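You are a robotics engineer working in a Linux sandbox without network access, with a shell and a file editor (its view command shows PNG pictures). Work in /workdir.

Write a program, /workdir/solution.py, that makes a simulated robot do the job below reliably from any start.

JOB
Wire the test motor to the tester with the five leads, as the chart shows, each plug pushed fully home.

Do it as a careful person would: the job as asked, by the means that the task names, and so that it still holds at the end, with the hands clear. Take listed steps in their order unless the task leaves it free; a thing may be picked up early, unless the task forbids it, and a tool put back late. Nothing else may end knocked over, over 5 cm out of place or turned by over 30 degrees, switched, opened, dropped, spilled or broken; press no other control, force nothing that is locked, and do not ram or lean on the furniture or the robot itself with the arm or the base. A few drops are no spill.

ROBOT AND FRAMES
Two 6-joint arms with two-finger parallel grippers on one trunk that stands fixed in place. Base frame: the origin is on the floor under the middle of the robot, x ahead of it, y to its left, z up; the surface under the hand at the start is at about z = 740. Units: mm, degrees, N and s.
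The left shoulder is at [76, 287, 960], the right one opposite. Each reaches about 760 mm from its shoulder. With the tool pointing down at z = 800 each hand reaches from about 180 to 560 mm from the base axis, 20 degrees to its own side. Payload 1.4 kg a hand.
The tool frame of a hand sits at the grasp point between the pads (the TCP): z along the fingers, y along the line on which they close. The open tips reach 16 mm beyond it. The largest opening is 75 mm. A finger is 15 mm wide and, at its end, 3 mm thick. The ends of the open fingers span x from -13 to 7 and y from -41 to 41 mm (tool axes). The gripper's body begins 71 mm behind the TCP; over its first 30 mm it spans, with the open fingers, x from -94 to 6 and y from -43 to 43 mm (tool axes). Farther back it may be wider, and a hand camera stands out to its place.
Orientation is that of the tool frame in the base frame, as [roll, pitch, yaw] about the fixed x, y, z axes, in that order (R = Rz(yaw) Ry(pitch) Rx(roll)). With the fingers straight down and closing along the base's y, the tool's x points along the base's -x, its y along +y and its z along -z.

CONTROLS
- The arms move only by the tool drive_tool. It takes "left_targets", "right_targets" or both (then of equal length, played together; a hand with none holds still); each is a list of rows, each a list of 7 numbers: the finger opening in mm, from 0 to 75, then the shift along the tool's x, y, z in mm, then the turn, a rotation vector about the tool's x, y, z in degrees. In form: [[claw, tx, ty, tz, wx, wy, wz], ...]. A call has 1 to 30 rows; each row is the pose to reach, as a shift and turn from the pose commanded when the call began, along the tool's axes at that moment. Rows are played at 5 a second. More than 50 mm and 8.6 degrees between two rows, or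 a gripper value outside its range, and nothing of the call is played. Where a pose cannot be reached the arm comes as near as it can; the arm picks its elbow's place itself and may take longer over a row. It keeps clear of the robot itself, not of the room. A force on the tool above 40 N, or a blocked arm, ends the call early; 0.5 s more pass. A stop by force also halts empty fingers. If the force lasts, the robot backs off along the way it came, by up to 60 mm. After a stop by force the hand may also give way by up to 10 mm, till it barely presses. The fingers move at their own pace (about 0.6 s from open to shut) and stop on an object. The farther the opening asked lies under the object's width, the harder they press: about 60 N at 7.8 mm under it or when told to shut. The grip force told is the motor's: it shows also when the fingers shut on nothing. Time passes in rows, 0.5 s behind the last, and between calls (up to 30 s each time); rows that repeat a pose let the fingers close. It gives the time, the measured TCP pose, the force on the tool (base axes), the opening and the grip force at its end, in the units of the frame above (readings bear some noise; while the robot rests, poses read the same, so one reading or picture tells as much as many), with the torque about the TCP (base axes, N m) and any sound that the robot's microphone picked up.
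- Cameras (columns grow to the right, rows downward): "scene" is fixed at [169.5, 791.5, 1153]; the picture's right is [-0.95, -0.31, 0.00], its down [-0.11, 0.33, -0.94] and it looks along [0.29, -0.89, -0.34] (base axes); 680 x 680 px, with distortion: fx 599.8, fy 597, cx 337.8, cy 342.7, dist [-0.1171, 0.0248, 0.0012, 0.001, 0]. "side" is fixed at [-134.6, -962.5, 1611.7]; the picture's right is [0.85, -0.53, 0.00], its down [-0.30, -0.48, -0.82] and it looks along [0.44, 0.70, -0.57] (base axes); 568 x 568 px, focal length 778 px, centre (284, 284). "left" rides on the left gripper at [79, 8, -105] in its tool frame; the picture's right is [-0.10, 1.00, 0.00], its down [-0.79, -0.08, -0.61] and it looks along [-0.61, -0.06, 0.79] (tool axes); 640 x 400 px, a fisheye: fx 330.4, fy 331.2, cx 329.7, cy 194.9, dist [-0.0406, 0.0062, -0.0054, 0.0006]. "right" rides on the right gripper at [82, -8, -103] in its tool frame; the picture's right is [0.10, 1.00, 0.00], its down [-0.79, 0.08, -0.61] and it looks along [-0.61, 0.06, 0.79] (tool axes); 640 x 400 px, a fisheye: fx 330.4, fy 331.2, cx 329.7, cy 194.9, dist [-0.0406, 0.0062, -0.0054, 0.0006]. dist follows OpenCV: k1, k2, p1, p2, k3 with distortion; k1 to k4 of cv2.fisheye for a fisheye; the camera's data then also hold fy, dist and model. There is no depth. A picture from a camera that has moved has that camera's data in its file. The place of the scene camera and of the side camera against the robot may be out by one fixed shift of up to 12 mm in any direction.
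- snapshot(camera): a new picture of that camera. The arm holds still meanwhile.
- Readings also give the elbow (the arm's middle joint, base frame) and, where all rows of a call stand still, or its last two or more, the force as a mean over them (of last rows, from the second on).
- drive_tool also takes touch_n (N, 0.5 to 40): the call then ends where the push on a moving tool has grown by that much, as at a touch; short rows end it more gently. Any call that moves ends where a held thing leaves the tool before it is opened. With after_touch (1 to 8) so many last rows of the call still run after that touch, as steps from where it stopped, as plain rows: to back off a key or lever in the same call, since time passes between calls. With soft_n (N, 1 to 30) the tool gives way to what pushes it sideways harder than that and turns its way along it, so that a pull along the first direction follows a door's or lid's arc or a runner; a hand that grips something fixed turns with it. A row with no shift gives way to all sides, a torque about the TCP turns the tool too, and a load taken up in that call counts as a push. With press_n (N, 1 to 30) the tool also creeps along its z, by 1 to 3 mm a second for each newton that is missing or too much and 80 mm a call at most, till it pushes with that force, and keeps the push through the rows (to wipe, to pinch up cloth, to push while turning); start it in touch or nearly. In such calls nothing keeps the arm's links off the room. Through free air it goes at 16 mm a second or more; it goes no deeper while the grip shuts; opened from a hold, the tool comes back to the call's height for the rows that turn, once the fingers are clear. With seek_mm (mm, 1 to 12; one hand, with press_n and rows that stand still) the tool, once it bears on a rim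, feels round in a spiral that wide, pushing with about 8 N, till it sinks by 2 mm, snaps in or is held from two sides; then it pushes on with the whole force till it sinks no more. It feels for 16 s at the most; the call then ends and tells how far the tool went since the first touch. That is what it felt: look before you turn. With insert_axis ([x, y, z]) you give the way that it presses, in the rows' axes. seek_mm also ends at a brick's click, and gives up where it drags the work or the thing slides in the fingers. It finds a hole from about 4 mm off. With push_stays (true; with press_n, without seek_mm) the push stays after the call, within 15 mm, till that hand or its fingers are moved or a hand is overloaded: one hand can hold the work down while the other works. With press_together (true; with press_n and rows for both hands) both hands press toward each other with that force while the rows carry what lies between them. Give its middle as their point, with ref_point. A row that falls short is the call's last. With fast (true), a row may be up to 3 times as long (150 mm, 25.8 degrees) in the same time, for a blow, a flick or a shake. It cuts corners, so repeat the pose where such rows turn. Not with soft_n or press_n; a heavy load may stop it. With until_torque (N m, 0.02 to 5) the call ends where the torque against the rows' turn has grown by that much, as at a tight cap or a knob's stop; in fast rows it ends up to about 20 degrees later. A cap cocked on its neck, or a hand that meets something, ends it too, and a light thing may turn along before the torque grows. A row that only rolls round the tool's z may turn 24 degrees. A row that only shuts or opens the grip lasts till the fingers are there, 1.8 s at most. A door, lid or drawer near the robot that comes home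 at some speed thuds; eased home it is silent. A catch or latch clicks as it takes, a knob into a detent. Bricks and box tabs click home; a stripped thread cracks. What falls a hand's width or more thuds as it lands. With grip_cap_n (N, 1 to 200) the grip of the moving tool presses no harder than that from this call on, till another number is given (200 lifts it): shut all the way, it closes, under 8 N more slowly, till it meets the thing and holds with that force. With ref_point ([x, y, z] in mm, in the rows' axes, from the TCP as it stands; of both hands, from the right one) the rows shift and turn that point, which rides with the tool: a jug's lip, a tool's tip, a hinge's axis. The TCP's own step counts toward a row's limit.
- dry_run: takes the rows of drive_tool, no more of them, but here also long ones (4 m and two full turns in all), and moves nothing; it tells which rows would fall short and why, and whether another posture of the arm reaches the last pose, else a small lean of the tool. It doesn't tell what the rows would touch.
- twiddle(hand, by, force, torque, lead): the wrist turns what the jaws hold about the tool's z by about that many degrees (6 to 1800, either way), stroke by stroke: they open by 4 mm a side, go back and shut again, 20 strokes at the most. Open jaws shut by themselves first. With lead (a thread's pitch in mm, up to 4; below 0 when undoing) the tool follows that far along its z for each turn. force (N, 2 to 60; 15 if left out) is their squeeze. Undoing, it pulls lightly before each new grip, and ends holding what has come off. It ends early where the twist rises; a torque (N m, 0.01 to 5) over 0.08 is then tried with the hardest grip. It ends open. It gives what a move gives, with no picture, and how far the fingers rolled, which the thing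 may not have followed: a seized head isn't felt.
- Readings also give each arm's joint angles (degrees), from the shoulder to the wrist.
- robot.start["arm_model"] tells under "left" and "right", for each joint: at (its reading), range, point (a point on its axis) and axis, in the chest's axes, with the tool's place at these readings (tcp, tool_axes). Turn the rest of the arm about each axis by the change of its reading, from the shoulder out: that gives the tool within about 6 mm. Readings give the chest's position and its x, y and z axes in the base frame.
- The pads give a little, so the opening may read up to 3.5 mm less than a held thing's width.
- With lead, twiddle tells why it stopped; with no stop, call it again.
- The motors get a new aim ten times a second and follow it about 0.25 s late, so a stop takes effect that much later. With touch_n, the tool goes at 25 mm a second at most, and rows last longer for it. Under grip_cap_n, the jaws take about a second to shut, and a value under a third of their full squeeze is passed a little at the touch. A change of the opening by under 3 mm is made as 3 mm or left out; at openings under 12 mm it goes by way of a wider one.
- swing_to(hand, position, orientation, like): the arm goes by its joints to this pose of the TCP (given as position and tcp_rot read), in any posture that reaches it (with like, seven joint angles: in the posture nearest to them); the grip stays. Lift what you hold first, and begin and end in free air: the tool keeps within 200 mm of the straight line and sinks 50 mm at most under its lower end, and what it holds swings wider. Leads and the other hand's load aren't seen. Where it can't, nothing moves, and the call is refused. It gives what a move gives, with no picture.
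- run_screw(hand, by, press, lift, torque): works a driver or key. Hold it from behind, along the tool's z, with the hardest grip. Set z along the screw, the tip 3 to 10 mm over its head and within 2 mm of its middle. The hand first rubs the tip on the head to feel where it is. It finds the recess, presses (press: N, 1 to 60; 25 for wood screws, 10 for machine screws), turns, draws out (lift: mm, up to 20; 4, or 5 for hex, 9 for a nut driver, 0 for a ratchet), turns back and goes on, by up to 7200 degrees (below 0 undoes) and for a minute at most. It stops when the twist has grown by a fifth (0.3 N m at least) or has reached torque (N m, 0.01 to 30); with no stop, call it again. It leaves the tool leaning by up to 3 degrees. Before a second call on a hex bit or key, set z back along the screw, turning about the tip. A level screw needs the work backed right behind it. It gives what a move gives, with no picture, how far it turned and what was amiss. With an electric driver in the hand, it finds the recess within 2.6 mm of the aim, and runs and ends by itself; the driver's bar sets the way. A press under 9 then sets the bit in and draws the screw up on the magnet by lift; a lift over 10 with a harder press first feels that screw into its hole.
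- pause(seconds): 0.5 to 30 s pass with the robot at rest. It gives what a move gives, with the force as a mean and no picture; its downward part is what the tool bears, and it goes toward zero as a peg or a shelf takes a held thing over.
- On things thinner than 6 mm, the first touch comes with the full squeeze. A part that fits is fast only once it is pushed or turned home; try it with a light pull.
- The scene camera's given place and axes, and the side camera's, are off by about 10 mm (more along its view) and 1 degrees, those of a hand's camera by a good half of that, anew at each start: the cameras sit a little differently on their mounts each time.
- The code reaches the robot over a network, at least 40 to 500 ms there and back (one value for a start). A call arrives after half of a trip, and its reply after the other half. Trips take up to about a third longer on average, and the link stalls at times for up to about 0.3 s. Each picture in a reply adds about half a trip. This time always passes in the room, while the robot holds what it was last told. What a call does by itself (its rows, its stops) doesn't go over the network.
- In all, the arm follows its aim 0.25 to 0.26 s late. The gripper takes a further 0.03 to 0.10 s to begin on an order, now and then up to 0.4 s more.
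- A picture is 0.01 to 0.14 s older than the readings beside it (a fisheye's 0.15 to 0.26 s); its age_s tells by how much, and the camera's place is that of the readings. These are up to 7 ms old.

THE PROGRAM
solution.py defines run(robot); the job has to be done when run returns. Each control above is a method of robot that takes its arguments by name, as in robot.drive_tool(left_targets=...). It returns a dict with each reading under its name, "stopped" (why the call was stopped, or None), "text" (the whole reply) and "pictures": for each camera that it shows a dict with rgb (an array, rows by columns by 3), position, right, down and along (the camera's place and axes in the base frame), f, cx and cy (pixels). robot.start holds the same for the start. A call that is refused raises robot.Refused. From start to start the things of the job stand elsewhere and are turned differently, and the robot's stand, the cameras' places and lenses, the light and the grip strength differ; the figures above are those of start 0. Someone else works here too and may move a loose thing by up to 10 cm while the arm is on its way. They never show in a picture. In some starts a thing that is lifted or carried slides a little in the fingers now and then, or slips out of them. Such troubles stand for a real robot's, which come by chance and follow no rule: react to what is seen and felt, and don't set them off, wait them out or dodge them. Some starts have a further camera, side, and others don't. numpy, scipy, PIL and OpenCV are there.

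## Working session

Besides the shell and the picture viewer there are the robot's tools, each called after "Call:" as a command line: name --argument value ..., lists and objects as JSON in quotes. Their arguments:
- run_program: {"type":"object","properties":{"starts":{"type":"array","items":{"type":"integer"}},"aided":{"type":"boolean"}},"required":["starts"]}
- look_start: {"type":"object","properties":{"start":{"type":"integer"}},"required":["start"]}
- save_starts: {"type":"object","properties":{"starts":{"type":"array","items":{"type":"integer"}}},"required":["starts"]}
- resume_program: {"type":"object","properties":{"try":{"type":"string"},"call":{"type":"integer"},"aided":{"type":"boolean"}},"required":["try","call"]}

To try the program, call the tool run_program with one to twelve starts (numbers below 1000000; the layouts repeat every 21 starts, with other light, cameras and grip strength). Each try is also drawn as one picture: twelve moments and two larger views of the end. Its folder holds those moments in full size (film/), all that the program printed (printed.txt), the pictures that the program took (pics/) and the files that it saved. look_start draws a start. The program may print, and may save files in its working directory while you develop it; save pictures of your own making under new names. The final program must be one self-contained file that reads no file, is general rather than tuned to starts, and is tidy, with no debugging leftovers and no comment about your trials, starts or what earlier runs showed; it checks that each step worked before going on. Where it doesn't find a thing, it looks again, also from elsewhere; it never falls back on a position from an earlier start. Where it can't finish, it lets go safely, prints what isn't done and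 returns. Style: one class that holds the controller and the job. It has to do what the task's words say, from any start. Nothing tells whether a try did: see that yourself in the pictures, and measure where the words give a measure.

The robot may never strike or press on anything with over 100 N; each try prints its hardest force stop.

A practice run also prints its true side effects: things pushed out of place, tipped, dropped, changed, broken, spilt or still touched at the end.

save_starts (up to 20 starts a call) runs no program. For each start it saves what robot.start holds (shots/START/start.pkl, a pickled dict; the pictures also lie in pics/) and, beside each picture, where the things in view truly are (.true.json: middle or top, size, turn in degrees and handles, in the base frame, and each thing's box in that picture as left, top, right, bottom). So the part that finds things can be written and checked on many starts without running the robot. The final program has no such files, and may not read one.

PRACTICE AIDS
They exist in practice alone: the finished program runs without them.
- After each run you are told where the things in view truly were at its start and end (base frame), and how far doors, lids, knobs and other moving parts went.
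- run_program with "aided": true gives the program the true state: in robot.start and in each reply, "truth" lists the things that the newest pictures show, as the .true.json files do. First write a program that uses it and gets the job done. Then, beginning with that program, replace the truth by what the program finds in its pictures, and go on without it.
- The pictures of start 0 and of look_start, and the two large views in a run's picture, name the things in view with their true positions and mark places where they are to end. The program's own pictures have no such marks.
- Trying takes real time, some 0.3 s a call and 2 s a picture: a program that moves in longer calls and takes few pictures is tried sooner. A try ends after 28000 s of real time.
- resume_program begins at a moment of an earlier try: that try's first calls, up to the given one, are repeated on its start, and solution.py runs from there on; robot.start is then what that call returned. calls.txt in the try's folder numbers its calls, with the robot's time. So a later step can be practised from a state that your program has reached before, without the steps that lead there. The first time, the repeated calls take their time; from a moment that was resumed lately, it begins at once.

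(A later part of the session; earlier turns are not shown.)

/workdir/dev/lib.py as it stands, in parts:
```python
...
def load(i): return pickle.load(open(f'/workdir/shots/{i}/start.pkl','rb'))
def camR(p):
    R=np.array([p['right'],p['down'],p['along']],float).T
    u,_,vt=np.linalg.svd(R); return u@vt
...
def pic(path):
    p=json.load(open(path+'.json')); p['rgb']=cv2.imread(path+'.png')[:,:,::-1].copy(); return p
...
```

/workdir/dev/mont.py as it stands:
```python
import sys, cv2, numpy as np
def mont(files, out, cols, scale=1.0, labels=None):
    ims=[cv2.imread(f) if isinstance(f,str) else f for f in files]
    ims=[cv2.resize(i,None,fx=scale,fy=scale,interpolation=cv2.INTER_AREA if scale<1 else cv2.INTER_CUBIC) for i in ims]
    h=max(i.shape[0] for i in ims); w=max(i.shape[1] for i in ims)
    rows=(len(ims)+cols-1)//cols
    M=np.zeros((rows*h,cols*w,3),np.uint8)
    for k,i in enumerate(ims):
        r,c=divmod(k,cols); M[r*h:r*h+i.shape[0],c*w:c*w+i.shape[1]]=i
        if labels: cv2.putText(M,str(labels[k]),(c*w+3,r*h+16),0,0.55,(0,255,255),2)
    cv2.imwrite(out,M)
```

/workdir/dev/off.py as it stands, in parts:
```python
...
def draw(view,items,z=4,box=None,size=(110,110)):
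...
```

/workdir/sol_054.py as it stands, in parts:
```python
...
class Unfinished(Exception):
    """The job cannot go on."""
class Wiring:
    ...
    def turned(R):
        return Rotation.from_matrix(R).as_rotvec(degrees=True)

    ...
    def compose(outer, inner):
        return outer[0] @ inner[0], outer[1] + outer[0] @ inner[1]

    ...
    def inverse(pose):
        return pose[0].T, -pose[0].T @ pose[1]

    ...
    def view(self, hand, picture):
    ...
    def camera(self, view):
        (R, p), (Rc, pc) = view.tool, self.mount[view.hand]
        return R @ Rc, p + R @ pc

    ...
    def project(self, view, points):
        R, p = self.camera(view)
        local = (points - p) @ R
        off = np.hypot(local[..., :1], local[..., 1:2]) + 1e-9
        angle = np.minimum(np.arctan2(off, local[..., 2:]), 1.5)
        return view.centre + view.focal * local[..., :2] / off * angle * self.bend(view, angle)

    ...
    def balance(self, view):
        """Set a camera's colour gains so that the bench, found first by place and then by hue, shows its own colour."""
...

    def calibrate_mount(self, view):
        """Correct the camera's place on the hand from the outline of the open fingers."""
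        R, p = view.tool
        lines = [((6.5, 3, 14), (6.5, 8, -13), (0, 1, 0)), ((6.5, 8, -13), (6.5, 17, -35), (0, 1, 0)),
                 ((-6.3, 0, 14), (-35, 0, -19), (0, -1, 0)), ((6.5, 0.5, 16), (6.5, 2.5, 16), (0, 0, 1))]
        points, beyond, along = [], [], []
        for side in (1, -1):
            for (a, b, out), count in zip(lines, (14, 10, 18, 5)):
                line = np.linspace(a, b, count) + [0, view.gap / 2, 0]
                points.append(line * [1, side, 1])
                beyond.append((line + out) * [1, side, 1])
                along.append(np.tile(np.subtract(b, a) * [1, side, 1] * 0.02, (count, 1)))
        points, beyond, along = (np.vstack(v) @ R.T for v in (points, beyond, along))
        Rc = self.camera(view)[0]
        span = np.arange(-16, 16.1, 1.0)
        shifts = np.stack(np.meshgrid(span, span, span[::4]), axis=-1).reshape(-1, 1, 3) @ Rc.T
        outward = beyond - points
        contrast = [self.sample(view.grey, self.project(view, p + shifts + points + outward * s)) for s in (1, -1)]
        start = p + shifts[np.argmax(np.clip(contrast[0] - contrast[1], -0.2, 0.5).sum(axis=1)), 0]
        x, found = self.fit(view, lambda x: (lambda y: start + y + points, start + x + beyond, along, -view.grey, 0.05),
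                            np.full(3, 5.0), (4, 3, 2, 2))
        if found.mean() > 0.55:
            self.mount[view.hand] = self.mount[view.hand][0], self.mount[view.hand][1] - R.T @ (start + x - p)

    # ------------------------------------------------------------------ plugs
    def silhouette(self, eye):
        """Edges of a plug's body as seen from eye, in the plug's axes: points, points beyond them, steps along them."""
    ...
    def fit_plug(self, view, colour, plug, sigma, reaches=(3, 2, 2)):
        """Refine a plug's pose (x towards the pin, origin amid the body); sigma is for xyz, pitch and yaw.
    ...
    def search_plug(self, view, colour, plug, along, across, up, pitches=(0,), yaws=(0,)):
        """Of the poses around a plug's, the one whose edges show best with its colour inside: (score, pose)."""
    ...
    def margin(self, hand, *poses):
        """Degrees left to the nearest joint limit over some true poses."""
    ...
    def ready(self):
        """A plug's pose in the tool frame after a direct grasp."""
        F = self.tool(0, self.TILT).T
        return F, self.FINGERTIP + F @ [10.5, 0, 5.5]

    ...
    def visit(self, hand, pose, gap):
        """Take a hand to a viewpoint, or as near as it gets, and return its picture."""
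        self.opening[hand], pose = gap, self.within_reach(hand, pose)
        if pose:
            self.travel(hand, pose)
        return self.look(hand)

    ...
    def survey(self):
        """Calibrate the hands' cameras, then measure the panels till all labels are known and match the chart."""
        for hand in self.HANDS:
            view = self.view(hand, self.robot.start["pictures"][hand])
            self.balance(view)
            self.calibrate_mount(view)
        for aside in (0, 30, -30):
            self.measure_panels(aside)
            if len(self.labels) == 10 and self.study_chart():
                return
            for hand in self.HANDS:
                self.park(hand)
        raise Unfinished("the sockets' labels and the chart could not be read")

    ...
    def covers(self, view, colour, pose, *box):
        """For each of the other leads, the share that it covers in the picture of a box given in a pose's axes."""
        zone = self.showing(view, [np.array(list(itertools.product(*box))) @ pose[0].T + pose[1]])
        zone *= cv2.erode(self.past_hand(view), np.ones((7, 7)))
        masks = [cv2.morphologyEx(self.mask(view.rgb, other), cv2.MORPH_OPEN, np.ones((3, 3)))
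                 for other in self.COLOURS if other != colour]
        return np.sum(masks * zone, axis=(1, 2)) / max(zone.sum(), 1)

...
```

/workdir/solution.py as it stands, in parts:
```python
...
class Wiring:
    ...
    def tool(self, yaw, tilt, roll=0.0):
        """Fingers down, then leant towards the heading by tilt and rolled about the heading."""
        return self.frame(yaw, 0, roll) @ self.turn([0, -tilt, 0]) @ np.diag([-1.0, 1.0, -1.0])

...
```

```bash
cd /workdir; sed -n 837,862p solution.py; sed -n 910,922p solution.py; sed -n 1228,1272p solution.py; nproc
```

```text
        return (np.minimum(height, self.distance(world, self.obstacles())) - room).min(axis=1)

    def levelled(self, plug):
        """A plug's pose if it lay flat on the bench."""
        return self.frame(self.heading(plug)), plug[1] - self.HALF * abs(plug[0][2, 0]) * self.UP

    def grasp(self, swivel, tilt, roll=0, slide=0, along=0):
        """A way to take a plug: the hand's turns, and the fingers' place across and along the plug."""
        endwise, skew = 70 < abs(swivel) < 110, np.radians(abs((swivel + 90) % 180 - 90))
        gap = 44 if endwise else 2 * self.RADIUS / np.cos(skew) + 13 * np.tan(skew) + 10
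        awkward = 7 + 18 * np.cos(skew) + 0.2 * max(0, tilt - 10) if endwise else 0.6 * (gap - 23)
        return SimpleNamespace(swivel=swivel, tilt=tilt, roll=roll, slide=slide, along=along, endwise=endwise, gap=gap,
                               cost=awkward + 0.5 * abs(roll) + abs(slide) + 0.05 * abs(tilt - 15))

    def grasp_pose(self, plug, grasp):
        """Tool pose with a lying plug between the pads, and the tips on the bench or, endwise, on pin and sleeve."""
        tilt, plug = grasp.tilt + self.slope(plug) * np.cos(np.radians(grasp.swivel)), self.levelled(plug)
        R = self.tool(self.heading(plug) + grasp.swivel, tilt, grasp.roll)
        corner = min(([x, y, 16] for x in (6.5, -4.5) for y in (9.5, -9.5)), key=R[2].dot)
        if grasp.endwise:
            return R, plug[1] + plug[0] @ [1, 0, 3] - R @ [corner[0], 0, 16]
        pad = np.array([1, grasp.slide, (R[2] @ corner + self.RADIUS - R[2, 0] - R[2, 1] * grasp.slide) / R[2, 2]])
        return R, plug[1] + grasp.along * plug[0][:, 0] - R @ pad

    def hover(self, pose, gap):
        """The pose above a grasp, set off from the panels or the stand if they are close."""
        return least

    def ready(self):
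        """A plug's pose in the tool frame after a direct grasp."""
        F = self.tool(0, self.TILT).T
        return F, self.FINGERTIP + F @ [10.5, 0, 5.5]

    def at_socket(self, key, held, offset):
        """Tool pose that puts a held plug's tip at an offset from a socket's mouth."""
        R = self.panels[key[0]][0]
        middle = self.socket(*key) + R @ np.subtract(offset, [self.HALF + self.PIN, 0, 0])
        return self.compose((R, middle), self.inverse(held))

        return self.pose(hand)[1][2] - pose[1][2]

    def take(self, hand, plug, grasp, overlaid):
        """Close the fingers on a plug just spotted below and lift it; returns its pose in the tool frame, or None.

        The height at which the fingers meet the bench tells how far along the line of sight the plug lies."""
        ray = plug[1] - self.compose(self.pose(hand), self.mount[hand])[1]
        held, pose = None, self.grasp_pose(plug, grasp)
        for height, leeway in ((17, 2.5), (8, 3.5), (8, np.inf)):
            if not self.approach(hand, self.raised(pose, height)):
                break
            sunk = self.touch_down(hand, pose) - self.TOUCH
            if sunk > 8:
                break
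            if not grasp.endwise:
                plug = plug[0], plug[1] + ray * sunk / ray[2]
                pose = self.grasp_pose(plug, grasp)
            if grasp.endwise or abs((self.pose(hand)[1] - pose[1]) @ plug[0][:, 0]) < leeway:
                self.close_on_plug(hand, grasp)
                held = self.compose(self.inverse(self.pose(hand)), plug)
                break
            self.ease(hand, self.raised(self.pose(hand), 7))
        if held and overlaid and self.holding(hand):
            pose = self.draw_back(hand, held, pose)
        above = self.hover(pose, grasp.gap)
        if held and not self.holding(hand, grasp.endwise):
            self.grip(hand, grasp.gap)
        elif held and grasp.roll:
            self.ease(hand, self.raised(above, 3 - self.HOVER))
        self.ease(hand, above)
        return held if self.holding(hand, grasp.endwise) else None

    def draw_back(self, hand, held, pose):
        """Slide a plug just taken out from under the lead that lies across its pin; returns the pose to lift from."""
        R, p = self.compose(pose, held)
        back = -self.unit(R[:, 0] * [1, 1, 0])
        for length in (45, 35, 25):
            goal = pose[0], pose[1] + length * back
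            room = self.distance(p + np.outer([length + 30], back), self.panel_boxes())[0]
            if min(room, self.clearance([goal], 12)[0], self.margin(hand, goal, self.hover(goal, 12))) > 2:
                self.ease(hand, self.raised(pose, 5))
                self.ease(hand, self.raised(goal, 5), 6)
                return goal
        return pose

2
```

```bash
cd /workdir/dev; cat > t77.py <<'EOF'
from off import *
import os,json,glob,types
def module(path):
    m=types.ModuleType('sol'); exec(compile(open(path).read(),'sol','exec'),m.__dict__); return m
def setup(run,s,src='/workdir/sol_054.py'):
    start=load(s); w=module(src).Wiring(SimpleNamespace(start=start)); raw=dict(w.mount)
    for h in w.HANDS:
        v=w.view(h,start['pictures'][h]); w.balance(v); w.calibrate_mount(v)
    def get(n,h,gap=11.5):
        p=pic('/workdir/runs/%s/pics/%03d_%s'%(run,n,h)); p['position']=np.array(p['position'])
        v=w.view(h,p); R=camR(p)@raw[h][0].T; v.tool=R,p['position']-R@raw[h][1]; v.gap=gap; return v
    return w,get
if __name__=='__main__':
    w,get=setup('054_start405',405); print(w.gain)
    for colour,lift,ns in (('red',637,[640,642]),('green',906,[909,911,913,915,917]),('green',950,[953,955]),('red',1012,[1015,1017,1019]),('red',1073,[1076,1078,1080,1082]),('green',1312,[1315,1317,1319,1321,1323,1325,1327]),('green',1417,[1420,1422,1424,1426,1428,1430]),('green',1569,[1572,1574,1576,1578,1580])):
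        lift=max(n for n in [int(os.path.basename(f).split('_')[0]) for f in glob.glob('/workdir/runs/054_start405/pics/*right.png')] if n<ns[0])
        v=get(lift,'right'); plug=w.compose(v.tool,w.ready())
        plug=w.search_plug(v,colour,plug,range(-7,8),(-.7,0,.7),[0])[1]; plug=w.fit_plug(v,colour,plug,(2.5,.7,.6,.6,1.5))[0]
        held=w.compose(w.inverse(v.tool),plug); R,p=w.compose(w.inverse(w.ready()),held); print(colour,lift,p,w.turned(R))
        for n in ns:
            v=get(n,'right'); plug=w.compose(v.tool,held)
            sides=[w.covers(v,colour,plug,(15,31),span,(-8,10)) for span in ((14,30),(-30,-14))]
            stayed=w.search_plug(v,colour,plug,[0],(-.4,0,.4),(-.4,0,.4))[0]
            slid,other=w.search_plug(v,colour,plug,(-6,0,6),(-.7,0,.7),np.arange(-9,9.1,.6),range(-2,21,2))
            R,p=w.compose(w.inverse(plug),other)
            print('  ',n,'draped',np.min(sides,axis=0),np.max(sides,axis=0),'stayed %.3f slid %.3f'%(stayed,slid),p,w.turned(R))
EOF
python3 t77.py
```

```text
{'left': array([1.01, 1.  , 0.99], dtype=float32), 'right': array([1.01, 1.02, 0.97], dtype=float32)}
red 637 [ 7.32 -1.61 -0.33] [ 0.   -0.3   0.36]
   640 draped [0. 0. 0. 0.] [0.02 0.   0.   0.  ] stayed 0.470 slid 0.502 [ 6.  -0.7 -6.6] [-0.  2. -0.]
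   642 draped [0. 0. 0. 0.] [0.02 0.   0.   0.  ] stayed 0.453 slid 0.522 [ 6.  -0.7 -2.4] [ -0. -12.  -0.]
green 906 [ 5.18 -1.8  -0.41] [ 0.   -0.17  1.44]
   909 draped [0. 0. 0. 0.] [0. 0. 0. 0.] stayed 0.440 slid 0.462 [ 6.   0.  -7.2] [-0.  2.  0.]
   911 draped [0. 0. 0. 0.] [0. 0. 0. 0.] stayed 0.450 slid 0.488 [ 0.  -0.7  0. ] [-0.  2.  0.]
   913 draped [0. 0. 0. 0.] [0.   0.   0.01 0.  ] stayed 0.431 slid 0.461 [ 6.  0. -6.] [-0.  2. -0.]
   915 draped [0. 0. 0. 0.] [0. 0. 0. 0.] stayed 0.445 slid 0.484 [ 0.  -0.7  0. ] [-0.  2.  0.]
   917 draped [0. 0. 0. 0.] [0. 0. 0. 0.] stayed 0.436 slid 0.464 [-6.  -0.7  1.2] [-0.  2. -0.]
green 950 [ 4.64 -1.48 -0.67] [-0.    0.08  1.82]
   953 draped [0. 0. 0. 0.] [0.   0.   0.01 0.  ] stayed 0.428 slid 0.473 [ 6.  -0.7 -6. ] [ 0.  2. -0.]
   955 draped [0. 0. 0. 0.] [0.   0.   0.01 0.  ] stayed 0.413 slid 0.474 [ 6.  -0.7 -6. ] [-0.  2. -0.]
red 1012 [ 7.39 -1.66 -0.17] [ 0.   -0.4   0.15]
   1015 draped [0. 0. 0. 0.] [0.02 0.   0.   0.  ] stayed 0.494 slid 0.521 [ 6.  -0.7 -2.4] [  0. -10.   0.]
   1017 draped [0. 0. 0. 0.] [0.03 0.   0.   0.  ] stayed 0.507 slid 0.551 [ 6.  -0.7 -2.4] [-0. -8.  0.]
   1019 draped [0. 0. 0. 0.] [0.03 0.   0.   0.  ] stayed 0.508 slid 0.558 [ 6.  -0.7 -2.4] [ 0. -8.  0.]
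red 1073 [ 5.09 -2.22 -0.2 ] [-0.   -0.23 -0.47]
   1076 draped [0. 0. 0. 0.] [0.01 0.   0.   0.  ] stayed 0.508 slid 0.558 [ 6.  -0.7 -2.4] [ -0. -10.   0.]
   1078 draped [0. 0. 0. 0.] [0.03 0.   0.   0.  ] stayed 0.527 slid 0.581 [-0.  -0.7 -0.6] [ -0. -10.  -0.]
   1080 draped [0. 0. 0. 0.] [0.01 0.   0.   0.  ] stayed 0.537 slid 0.593 [ 6.  -0.7 -2.4] [ -0. -10.   0.]
   1082 draped [0. 0. 0. 0.] [0.01 0.   0.   0.  ] stayed 0.537 slid 0.583 [ 6.  -0.7 -2.4] [ -0. -10.   0.]
green 1312 [ 5.64 -1.03 -0.25] [ 0.   -0.11  1.48]
   1315 draped [0. 0. 0. 0.] [0. 0. 0. 0.] stayed 0.402 slid 0.478 [ 6.  -0.7 -6. ] [ 0.  2. -0.]
   1317 draped [0. 0. 0. 0.] [0. 0. 0. 0.] stayed 0.393 slid 0.457 [ 6.  -0.7 -6. ] [0. 2. 0.]
   1319 draped [0. 0. 0. 0.] [0. 0. 0. 0.] stayed 0.390 slid 0.459 [ 6.  -0.7 -6. ] [-0.  2. -0.]
   1321 draped [0. 0. 0. 0.] [0.   0.   0.01 0.  ] stayed 0.386 slid 0.462 [ 6.   0.  -6.6] [ 0.  2. -0.]
   1323 draped [0. 0. 0. 0.] [0. 0. 0. 0.] stayed 0.397 slid 0.459 [ 6.  -0.7 -6. ] [ 0.  2. -0.]
   1325 draped [0. 0. 0. 0.] [0.   0.   0.01 0.  ] stayed 0.384 slid 0.466 [ 6.  -0.7 -6. ] [0. 2. 0.]
   1327 draped [0. 0. 0. 0.] [0. 0. 0. 0.] stayed 0.387 slid 0.465 [ 6.  -0.7 -6. ] [-0.  2. -0.]
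green 1417 [ 6.83 -1.22 -0.27] [ 0.   -0.11  0.44]
   1420 draped [0. 0. 0. 0.] [0.   0.   0.01 0.  ] stayed 0.394 slid 0.454 [ 6.  -0.7 -5.4] [-0.  2. -0.]
   1422 draped [0. 0. 0. 0.] [0.   0.   0.01 0.  ] stayed 0.402 slid 0.459 [ 6.  -0.7 -5.4] [-0.  2. -0.]
   1424 draped [0. 0. 0. 0.] [0. 0. 0. 0.] stayed 0.379 slid 0.447 [ 6.  -0.7 -5.4] [-0.  2. -0.]
   1426 draped [0. 0. 0. 0.] [0. 0. 0. 0.] stayed 0.403 slid 0.464 [ 6.  -0.7 -2.4] [ 0. -8.  0.]
   1428 draped [0. 0. 0. 0.] [0. 0. 0. 0.] stayed 0.405 slid 0.462 [ 6.  -0.7 -5.4] [-0.  2. -0.]
   1430 draped [0. 0. 0. 0.] [0. 0. 0. 0.] stayed 0.407 slid 0.458 [ 6.  -0.7 -6. ] [-0.  2.  0.]
green 1569 [ 6.1  -1.71 -0.69] [ 0.   -0.16  0.7 ]
   1572 draped [0. 0. 0. 0.] [0.   0.   0.01 0.  ] stayed 0.420 slid 0.468 [ 6.  -0.7 -5.4] [-0.  2.  0.]
   1574 draped [0. 0. 0. 0.] [0. 0. 0. 0.] stayed 0.411 slid 0.465 [ 6.  -0.7 -5.4] [-0.  2.  0.]
   1576 draped [0. 0. 0. 0.] [0. 0. 0. 0.] stayed 0.408 slid 0.468 [ 6.  -0.7 -5.4] [-0.  2.  0.]
   1578 draped [0. 0. 0. 0.] [0. 0. 0. 0.] stayed 0.423 slid 0.473 [ 6.  -0.7 -2.4] [-0. -8. -0.]
   1580 draped [0. 0. 0. 0.] [0. 0. 0. 0.] stayed 0.413 slid 0.461 [ 6.  -0.7 -5.4] [-0.  2.  0.]
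```

```bash
cd /workdir/dev; cat > t78.py <<'EOF'
from t77 import *
W=module('/workdir/sol_054.py').Wiring
ims=[]
for s in (405,):
    start=load(s); w=W(SimpleNamespace(start=start)); raw=dict(w.mount); spy(w)
    for h in w.HANDS:
        v=w.view(h,start['pictures'][h]); w.balance(v); m=dict(w.mount); w.calibrate_mount(v)
        print(s,h,w.mount[h][1]-raw[h][1],w.drawn[-1][1].mean())
        ims.append(draw(v,[w.drawn[-1]],z=2.5,size=(300,160)))
w,get=setup('054_start405',405); spy(w)
row=[]
for colour,n in (('green',906),('green',917),('red',1012),('yellow',163),('brown',461)):
    v=get(n,'right'); plug=w.compose(v.tool,w.ready()); d=[]
    px=w.project(v,w.silhouette(plug[0].T@(w.camera(v)[1]-plug[1]))[0]@plug[0].T+plug[1])
    plug=w.search_plug(v,colour,plug,range(-7,8),(-.7,0,.7),[0])[1]; plug,f=w.fit_plug(v,colour,plug,(2.5,.7,.6,.6,1.5))
    R,p=w.compose(w.inverse(w.ready()),w.compose(w.inverse(v.tool),plug)); print(colour,n,p,w.turned(R),f)
    row.append(draw(v,[w.drawn[-1],(px,np.zeros(len(px)))],z=4,size=(75,100)))
cv2.imwrite('/workdir/view/b.png',np.vstack([np.hstack(ims),np.hstack(row)]))
EOF
python3 t78.py; ls ../shots | wc -l
```

```text
405 left [-6.47  0.82  5.23] 0.7659574468085106
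405 right [0. 0. 0.] 0.48936170212765956
green 906 [ 5.18 -1.8  -0.41] [ 0.   -0.17  1.44] 0.47368421052631576
green 917 [ 5.79 -2.31 -0.4 ] [-0.   -0.2  -0.52] 0.4473684210526316
red 1012 [ 7.39 -1.66 -0.17] [ 0.   -0.4   0.15] 0.32894736842105265
yellow 163 [-3.31 -1.61 -0.22] [-0.   -0.03 -1.31] 0.34210526315789475
brown 461 [ 8.03 -1.38 -0.34] [ 0.   -0.14  0.54] 0.35526315789473684
125
```

View /workdir/view/b.png

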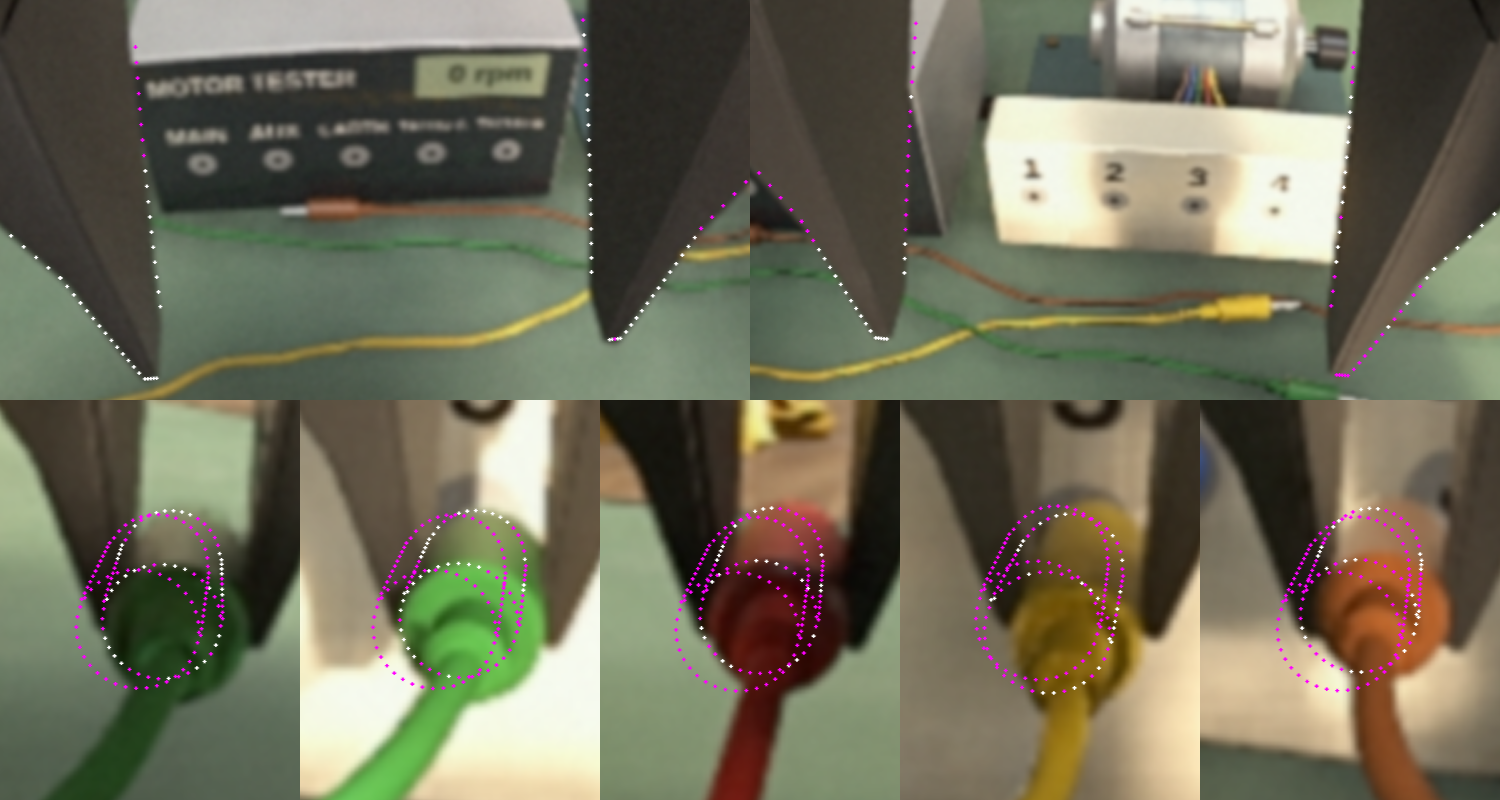

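```bash
cd /workdir/dev; cat > t79.py <<'EOF'
from t77 import *
W=module('/workdir/sol_054.py').Wiring
def fit(w,v):
    keep=dict(w.mount); out={}
    f=W.fit
    def g(view,outline,sigma,reaches):
        x,found=f(w,view,outline,sigma,reaches); out['f']=found.mean(); return x,np.ones_like(found)
    w.fit=g; w.calibrate_mount(v); d=w.mount[v.hand][1]-keep[v.hand][1]; w.mount=keep; return out['f'],d
if __name__=='__main__':
    res=[]
    for s in sorted(int(x) for x in os.listdir('/workdir/shots') if x.isdigit()):
        start=load(s); w=W(SimpleNamespace(start=start))
        for h in w.HANDS:
            v=w.view(h,start['pictures'][h]); w.balance(v); f,d=fit(w,v); res.append((f,s,h,d))
    res.sort(key=lambda r:r[0])
    for r in res[:16]: print('%.2f'%r[0],*r[1:])
    print(np.percentile([r[0] for r in res],[5,10,25,50,75,95]),len(res))
    start=load(405); w=W(SimpleNamespace(start=start)); raw=dict(w.mount)
    for h in w.HANDS:
        v=w.view(h,start['pictures'][h]); w.balance(v); print(h,'start',*fit(w,v))
    for f in sorted(glob.glob('/workdir/runs/054_start405/pics/0[0-9][0-9]_*t.png'))[2:]:
        h=f[:-4].split('_')[-1]; p=pic(f[:-4]); p['position']=np.array(p['position'])
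        v=w.view(h,p); R=camR(p)@raw[h][0].T; v.tool=R,p['position']-R@raw[h][1]; v.gap=75
        print(os.path.basename(f),v.tool[1],'%.2f'%fit(w,v)[0],fit(w,v)[1])
EOF
python3 t79.py; cd ..; sed -n 442,546p solution.py; sed -n 1003,1022p solution.py; sed -n 1165,1172p solution.py
```

```text
0.47 44 left [-1.15 -2.44  4.22]
0.48 27 right [-0.68  0.51  2.13]
0.49 405 right [-0.38  4.8   6.87]
0.53 373 right [8.68 1.68 0.52]
0.55 18 right [ 2.95 -4.73  7.39]
0.55 35 right [ 2.17  3.65 11.61]
0.56 318 right [ 3.67 -3.36  1.3 ]
0.57 317 right [-4.09  1.55  3.73]
0.57 377 right [ 4.91 -3.27  1.41]
0.59 340 right [-3.07  1.03  9.73]
0.60 21 right [3.95 6.99 2.24]
0.60 38 left [1.33 5.74 3.47]
0.60 342 right [ 0.48 -0.44  4.44]
0.60 371 right [ 8.54  7.19 -1.69]
0.61 17 left [-3.02  1.88  5.25]
0.61 19 right [ 1.84 -3.54  0.55]
[0.6  0.63 0.68 0.72 0.78 0.85] 250
left start 0.7659574468085106 [-6.47  0.82  5.23]
right start 0.48936170212765956 [-0.38  4.8   6.87]
002_left.png [300.89 128.37 923.09] 0.19 [-19.12  10.65   4.  ]
005_right.png [ 299.24 -189.39  924.1 ] 0.19 [-19.48 -11.93  -0.39]
007_left.png [455.86  76.76 899.09] 0.60 [-6.55  0.7   6.28]
010_right.png [ 460.81 -187.32  924.48] 0.72 [-0.1   4.53  6.03]
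012_left.png [394.72  84.77 936.47] 0.57 [-6.8   0.72  6.79]
014_right.png [ 394.31 -185.52  947.83] 0.65 [0.04 4.48 6.42]
017_left.png [412.25 211.01 852.12] 0.68 [-6.13  0.93  4.13]
019_right.png [ 403.76 -321.67  858.5 ] 0.64 [0.08 4.51 5.95]
022_left.png [476.2   86.45 848.89] 0.54 [-6.6   0.69  5.47]
024_right.png [ 471.88 -187.37  859.05] 0.63 [0.17 4.66 6.33]
027_left.png [434.89  81.52 986.95] 0.74 [-6.34  0.85  5.59]
029_left.png [432.9   80.39 985.09] 0.24 [ -6.12  15.63 -17.24]
031_right.png [ 426.73 -187.48 1001.85] 0.76 [0.09 4.58 6.37]
034_right.png [ 426.03 -186.92 1001.77] 0.27 [-0.66  1.24 -4.76]
036_left.png [390.44 120.04 955.72] 0.67 [-6.23  0.83  5.57]
038_left.png [390.47 120.67 955.31] 0.19 [ 1.61 -1.36  2.15]
041_right.png [ 384.6  -233.51  964.14] 0.79 [0.13 4.61 6.29]
043_right.png [ 384.6  -233.05  964.98] 0.20 [ -0.38  -2.23 -16.45]
045_left.png [ 449.61   63.06 1019.61] 0.73 [-6.    0.87  5.11]
048_left.png [ 449.81   63.08 1019.2 ] 0.24 [ -5.95   7.89 -15.98]
050_right.png [ 442.88 -170.66 1028.06] 0.70 [0.44 4.54 5.49]
052_right.png [ 442.85 -170.98 1028.94] 0.28 [-7.33 -6.92 -5.55]
055_left.png [339.88 221.22 957.03] 0.21 [22.25 18.48 -5.23]
057_right.png [ 342.3  -337.92  960.88] 0.14 [ 0.43 -0.43 16.15]
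060_left.png [417.46 172.29 949.45] 0.16 [  8.46 -15.31   8.55]
062_right.png [ 416.82 -285.23  953.53] 0.20 [ 14.32 -19.12   1.76]
068_right.png [474.75  99.44 808.13] 0.23 [25.97 13.73 -5.73]
071_right.png [ 344.29 -338.66  959.62] 0.21 [ 23.64 -17.51  -8.45]
073_left.png [336.67 217.89 957.15] 0.18 [20.59 18.64 -3.15]
079_right.png [473.55 104.66 811.21] 0.18 [23.58 14.72 -3.42]
082_right.png [ 345.9  -339.05  958.05] 0.23 [ 24.17 -17.87 -10.1 ]
084_left.png [339.26 218.54 957.22] 0.17 [19.56 16.71  3.77]
086_left.png [339.26 218.53 957.33] 0.19 [20.77 16.83  1.49]
089_right.png [ 345.42 -339.16  957.98] 0.14 [ 1.38 -0.89 15.37]
091_left.png [422.93 170.59 951.46] 0.15 [  8.17 -11.79  17.76]
094_right.png [ 414.98 -283.63  954.8 ] 0.21 [ 16.08 -19.07  -0.79]
096_left.png [302.12 193.55 885.19] 0.79 [-6.26  0.89  4.44]
098_right.png [ 320.51 -285.34  886.27] 0.71 [-0.19  4.7   5.91]
    # ------------------------------------------------------------------ motion

    def rows(self, hand, path):
        R0, p0 = self.aim[hand]
        return {hand + "_targets": [np.r_[self.opening[hand], R0.T @ (p - p0), self.turned(R0.T @ R)].tolist()
                                    for R, p in path]}

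    def drive(self, hand, path, **options):
        """Play a list of commanded poses; tells whether the arm got through them."""
        for first in range(0, len(path), 30):
            part = path[first:first + 30]
            try:
                self.state = self.robot.drive_tool(**self.rows(hand, part), **options)
            except self.robot.Refused:
                return False
            self.aim[hand] = part[-1]
            self.snapped |= "snap" in str(self.state.get("heard"))
            if self.state["stopped"] or "out of reach" in self.state["text"]:
                self.aim[hand] = self.reading(hand)
                return False
        return True

    def line(self, start, end, step=45.0):
        twist = self.twist(start, end)
        count = int(max(np.linalg.norm(twist[:3]) / step, np.linalg.norm(twist[3:]) / 8.0)) + 1
        return [self.shifted(start, twist * k / count) for k in range(1, count + 1)]

    def moved(self, hand, turns):
        """The pose that the hand would read with its joints turned from where they are."""
        q = self.joints(hand)
        return self.shifted(self.reading(hand), self.twist(self.chain(hand, q)[0], self.chain(hand, q + turns)[0]))

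    def turns(self, hand, pose):
        """The joint turns that lead from the hand's reading to a nearby pose."""
        turns = np.zeros(6)
        for _ in range(4):
            jacobian = self.chain(hand, self.joints(hand) + turns)[1]
            error = self.twist(self.moved(hand, turns), pose)
            step = np.linalg.solve(jacobian.T @ jacobian + 1e-4 * np.eye(6), jacobian.T @ error)
            turns += step * min(1, 15 / (np.abs(step).max() + 1e-9))
        return turns

    def turns_to(self, hand, pose):
        """The joint turns that take the tool to a nearby true pose."""
        return self.turns(hand, self.shifted(pose, -self.twist(self.reading(hand), self.pose(hand))))

    def glide(self, hand, end, step, **options):
        """Command a straight line and let the arm come to rest."""
        return self.drive(hand, self.line(self.aim[hand], end, step) + [end] * 2, **options)

    def ease(self, hand, pose, step=8.0, **options):
        """Go straight to a nearby true pose, commanding as much more as the joints' friction holds back."""
        turns = self.turns_to(hand, pose)
        return self.glide(hand, self.moved(hand, turns + np.clip(turns / 0.3, -1, 1) * self.FRICTION), step, **options)

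    def travel(self, hand, goal, held=None):
        """Swing the arm by its joints to a true pose, over whatever stands in the way."""
        if np.linalg.norm(self.twist(self.aim[hand], self.reading(hand)) / [12, 12, 12, 3, 3, 3]) > 1:
            self.realign(hand)
        start, gap = self.pose(hand), max(self.opening[hand], self.state[hand + "_finger_gap"])
        first, last = self.joints(hand), self.solve(hand, goal)[0]
        first = first + self.unread(hand, self.chain(hand, first)[1])
        needed, best = min(12, self.clearance([start, goal], gap, held).min() - 2), (-np.inf, None)
        far = np.linalg.norm((goal[1] - start[1])[:2]) > 40 or np.linalg.norm(self.twist(start, goal)[3:]) > 30
        for stops, height, back in itertools.product((2, 4), (0, 85, 120, 160, 200)[int(far):], (0, 35)):
            corners = [first]
            for share in np.linspace(0, 1, stops):
                R, p = self.shifted(start, share * self.twist(start, goal))
                rise = self.TABLE + height - (p + R @ self.FINGERTIP)[2]
                q, margin = self.solve(hand, (R, p + [-back * (p[0] > self.front() - 100), 0, max(rise, 0)]))
                corners += [q] if margin > 2 and (rise > 0 or back or 0 < share < 1) else []
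            path = self.joint_path(hand, corners + [last], 22 if held else 36)
            poses = [self.chain(hand, q)[0] for q in path]
            tips = [(p + R @ self.FINGERTIP)[2] - self.TABLE for R, p in poses]
            room = min(self.clearance(poses, gap, held).min(), needed + min(tips) + 3 - min(tips[0], tips[-1], 45))
            best = max(best, (room, path), key=lambda option: option[0])
            if room >= needed:
                break
        poses = [self.chain(hand, q - self.unread(hand, self.chain(hand, q)[1]))[0] for q in best[1]]
        lag, rows = self.twist(poses[0], self.aim[hand]), [self.aim[hand]]
        for share, pose in zip(np.linspace(1, 0, len(poses))[1:], poses[1:]):
            rows += self.line(rows[-1], self.shifted(pose, lag * share))
        return self.drive(hand, rows[1:] + rows[-1:] * 3)

    def joint_path(self, hand, corners, step):
        path = corners[:1]
        for a, b in zip(corners, corners[1:]):
            twist = np.abs(self.chain(hand, (a + b) / 2)[1] @ (b - a))
            count = int(max(np.linalg.norm(twist[:3]) / step, np.linalg.norm(twist[3:]) / 6)) + 1
            path += list(np.linspace(a, b, count + 1)[1:])
        return path

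    def grip(self, hand, opening):
        self.opening[hand] = opening
        self.drive(hand, [self.aim[hand]] * 3)

    def realign(self, hand):
        """Command the pose that the hand reads: relative moves let the commanded pose stray from the one on record."""
        pose, position, orientation = self.reading(hand), self.state[hand + "_position"], self.state[hand + "_tcp_rot"]
        with suppress(self.robot.Refused):
            self.state = self.robot.swing_to(hand=hand, position=list(position), orientation=list(orientation),
                                             like=list(self.state[hand + "_joint angles"]))
            self.aim[hand] = pose

    # ------------------------------------------------------------------ sockets
    # ------------------------------------------------------------------ survey

    def within_reach(self, hand, pose):
        """The pose, drawn towards the shoulder as far as the arm needs."""
        towards = self.unit(np.array([76, 287 if hand == "left" else -287, pose[1][2]]) - pose[1])
        nearer = ((pose[0], pose[1] + step * towards) for step in range(0, 161, 20))
        return next((pose for pose in nearer if self.margin(hand, pose) > 6), None)

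    def visit(self, hand, pose, gap):
        """Take a hand to a viewpoint, or as near as it gets, and return its picture."""
        self.opening[hand], pose = gap, self.within_reach(hand, pose)
        if pose:
            self.travel(hand, pose)
        return self.look(hand)

    def viewpoint(self, hand, offset, yaw, tilt):
        """A pose before the tester for the left hand, or its mirror image before the motor for the right."""
        panel, side = ("tester", 1) if hand == "left" else ("motor", -1)
        return self.tool(side * yaw, tilt), self.panels[panel][1] + np.multiply(offset, [1, side, 1])

        return [(colour, plug, quality) for colour, plugs in found.items() for quality, plug in plugs]

    def park(self, hand):
        pose = self.tool(0, 10), np.array([260, 480 if hand == "left" else -480, 960.0])
        for _ in range(3):
            if np.linalg.norm(self.pose(hand)[1] - pose[1]) > 30:
                self.travel(hand, pose)
```

```bash
cd /workdir; ls -ld --time-style=full-iso runs/054_start4* runs/053_start351 | awk '{print $7,$9}'; cp sol_054.py sol_055.py; python3 - <<'EOF'
p='/workdir/sol_055.py'; s=open(p).read()
def rep(a,b):
    global s
    assert s.count(a)==1,a
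    s=s.replace(a,b)
rep('''    def calibrate_mount(self, view):
        """Correct the camera's place on the hand from the outline of the open fingers."""
''','''    def fit_mount(self, view):
        """The camera's place on the hand, from the open fingers' outline: (share of the outline found, place)."""
''')
rep('''        if found.mean() > 0.55:
            self.mount[view.hand] = self.mount[view.hand][0], self.mount[view.hand][1] - R.T @ (start + x - p)
''','''        return found.mean(), (self.mount[view.hand][0], self.mount[view.hand][1] - R.T @ (start + x - p))

    def calibrate_camera(self, hand):
        """Set a hand camera's colours and its place; while the fingers show badly, look at them somewhere else."""
        view = self.view(hand, self.robot.start["pictures"][hand])
        self.balance(view)
        fits = [self.fit_mount(view)]
        for aside, tilt in ((200, -25), (270, 15), (200, 40)):
            if fits[-1][0] > 0.55:
                break
            place = np.array([300, aside if hand == "left" else -aside, 970.0])
            fits.append(self.fit_mount(self.visit(hand, (self.tool(0, tilt), place), 75)))
        share, mount = max(fits, key=lambda fit: fit[0])
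        if share < 0.35:
            raise Unfinished(f"the {hand} hand's camera could not make out its fingers")
        self.mount[hand] = mount
''')
rep('''            view = self.view(hand, self.robot.start["pictures"][hand])
            self.balance(view)
            self.calibrate_mount(view)
        for aside in (0, 30, -30):''','''            self.calibrate_camera(hand)
        for aside in (0, 30, -30):''')
open(p,'w').write(s)
EOF
diff sol_054.py sol_055.py; awk 'length>120' sol_055.py; grep -n calibrate_mount sol_055.py; sed -n '/def front/,/def distance/p' sol_055.py
cd dev; cat > t80.py <<'EOF'
from t77 import *
A=module('/workdir/sol_054.py').Wiring; B=module('/workdir/sol_055.py').Wiring
same=0; again=[]; least=99
for s in sorted(int(x) for x in os.listdir('/workdir/shots') if x.isdigit()):
    start=load(s); a=A(SimpleNamespace(start=start)); calls=[]
    def drive(**k): calls.append(k); return dict(start,stopped=None,text='')
    b=B(SimpleNamespace(start=start,drive_tool=drive,snapshot=lambda camera:start,Refused=ZeroDivisionError))
    for h in a.HANDS:
        v=a.view(h,start['pictures'][h]); a.balance(v); a.calibrate_mount(v); n=len(calls); b.calibrate_camera(h)
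        if len(calls)==n: assert np.array_equal(a.mount[h][1],b.mount[h][1]) and np.array_equal(a.gain[h],b.gain[h]); same+=1
        else: again.append((s,h,[len(c[h+'_targets']) for c in calls[n:]],[round(b.margin(h,(b.tool(0,t),np.array([300,y if h=='left' else -y,970.]))),1) for y,t in ((200,-25),(270,15),(200,40))]))
print(same,'unchanged'); print(*again,sep='\n')
EOF
python3 t80.py; ls ../runs | grep -E "start(44|27|373)$"
```

```text
05:53:37.367720380 runs/053_start351
06:25:34.583801245 runs/054_start400
06:30:27.487813599 runs/054_start401
06:37:52.479832368 runs/054_start402
06:37:22.907831121 runs/054_start403
06:40:23.771838749 runs/054_start404
07:52:31.252021275 runs/054_start405
06:29:28.299811103 runs/054_start406
06:51:07.555865903 runs/054_start407
06:28:08.691807745 runs/054_start408
06:30:19.859813277 runs/054_start409
06:42:48.655844860 runs/054_start410
06:25:36.087801308 runs/054_start411
294,295c294,295
<     def calibrate_mount(self, view):
<         """Correct the camera's place on the hand from the outline of the open fingers."""
---
>     def fit_mount(self, view):
>         """The camera's place on the hand, from the open fingers' outline: (share of the outline found, place)."""
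315,316c315,330
<         if found.mean() > 0.55:
<             self.mount[view.hand] = self.mount[view.hand][0], self.mount[view.hand][1] - R.T @ (start + x - p)
---
>         return found.mean(), (self.mount[view.hand][0], self.mount[view.hand][1] - R.T @ (start + x - p))
> 
>     def calibrate_camera(self, hand):
>         """Set a hand camera's colours and its place; while the fingers show badly, look at them somewhere else."""
>         view = self.view(hand, self.robot.start["pictures"][hand])
>         self.balance(view)
>         fits = [self.fit_mount(view)]
>         for aside, tilt in ((200, -25), (270, 15), (200, 40)):
>             if fits[-1][0] > 0.55:
>                 break
>             place = np.array([300, aside if hand == "left" else -aside, 970.0])
>             fits.append(self.fit_mount(self.visit(hand, (self.tool(0, tilt), place), 75)))
>         share, mount = max(fits, key=lambda fit: fit[0])
>         if share < 0.35:
>             raise Unfinished(f"the {hand} hand's camera could not make out its fingers")
>         self.mount[hand] = mount
1074,1076c1088
<             view = self.view(hand, self.robot.start["pictures"][hand])
<             self.balance(view)
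<             self.calibrate_mount(view)
---
>             self.calibrate_camera(hand)
    def front(self):
        return min((pose[1][0] for pose in self.panels.values()), default=np.inf)

    def middle(self):
        """The y halfway between the two panels."""
        return np.mean([pose[1][1] for pose in self.panels.values()])

    def panel_boxes(self):
        return [(pose, low, high) for panel, pose in self.panels.items() for low, high in self.BOXES[panel]]

    def obstacles(self):
        """Boxes that the hands keep out of, as (pose, low corner, high corner)."""
        stand = [((np.eye(3), np.zeros(3)), (-300, -600, low), (self.stand_edge + more, 600, 857))
                 for low, more in ((782, -8), (810, 3))]
        plugs = [((self.panels[key[0]][0], self.socket(*key)), (-48, -8, -45), (0, 8, 8)) for key in self.filled]
        return stand + self.panel_boxes() + plugs

    @staticmethod
    def distance(points, boxes):
028_start27
029_start44
031_start44Traceback (most recent call last):
  File "/workdir/dev/t80.py", line 9, in <module>
    v=a.view(h,start['pictures'][h]); a.balance(v); a.calibrate_mount(v); n=len(calls); b.calibrate_camera(h)
                                                                                        ~~~~~~~~~~~~~~~~~~^^^
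  File "sol", line 326, in calibrate_camera
  File "sol", line 1029, in visit
  File "sol", line 514, in travel
  File "sol", line 556, in realign
AttributeError: 'types.SimpleNamespace' object has no attribute 'swing_to'
```

```bash
cd /workdir/dev; sed -i 's/snapshot=lambda camera:start,/snapshot=lambda camera:start,swing_to=lambda **k:start,/' t80.py; python3 t80.py && cp ../sol_055.py ../solution.py && python3 -m py_compile ../solution.py && cmp ../sol_055.py ../solution.py && echo installed
```

```text
246 unchanged
(27, 'right', [7, 10], [np.float64(-6.9), np.float64(28.0), np.float64(41.9)])
(44, 'left', [6, 10], [np.float64(-7.0), np.float64(27.9), np.float64(41.9)])
(373, 'right', [7, 10], [np.float64(-6.9), np.float64(28.0), np.float64(41.9)])
(405, 'right', [7, 10], [np.float64(-7.0), np.float64(27.9), np.float64(42.0)])
installed
```

```bash
cd /workdir; cmp solution.py sol_055.py && echo "solution.py = sol_055.py"; ls runs | tail -3; cd dev; python3 - <<'EOF'
from t77 import *
B=module('/workdir/sol_055.py').Wiring
b=B(SimpleNamespace(start=load(405)))
for z in (970,940):
  for y,t in ((200,-15),(200,-10),(270,-10),(270,-5),(270,0),(330,0),(270,15),(200,40)):
    print(z,y,t,[round(float(b.margin(h,(b.tool(0,t),np.array([300,y if h=='left' else -y,z*1.]))),),1) for h in b.HANDS])
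EOF
```

```text
solution.py = sol_055.py
054_start409
054_start410
054_start411
970 200 -15 [1.5, 1.5]
970 200 -10 [5.8, 5.8]
970 270 -10 [6.2, 6.2]
970 270 -5 [10.5, 10.5]
970 270 0 [14.8, 14.8]
970 330 0 [14.8, 14.8]
970 270 15 [27.9, 27.9]
970 200 40 [41.9, 42.0]
940 200 -15 [8.1, 8.1]
940 200 -10 [12.5, 12.5]
940 270 -10 [12.8, 12.8]
940 270 -5 [17.2, 17.2]
940 270 0 [21.6, 21.6]
940 330 0 [21.6, 21.6]
940 270 15 [34.9, 34.9]
940 200 40 [35.5, 35.5]
```

```bash
cd /workdir; sed -i 's/for aside, tilt in ((200, -25), (270, 15), (200, 40)):/for aside, tilt in ((270, -5), (200, 15), (200, 40)):/' sol_055.py && grep -n "for aside, tilt" sol_055.py && cp sol_055.py solution.py && python3 -m py_compile solution.py && diff sol_054.py solution.py | wc -l
```

```text
322:        for aside, tilt in ((270, -5), (200, 15), (200, 40)):
32
```

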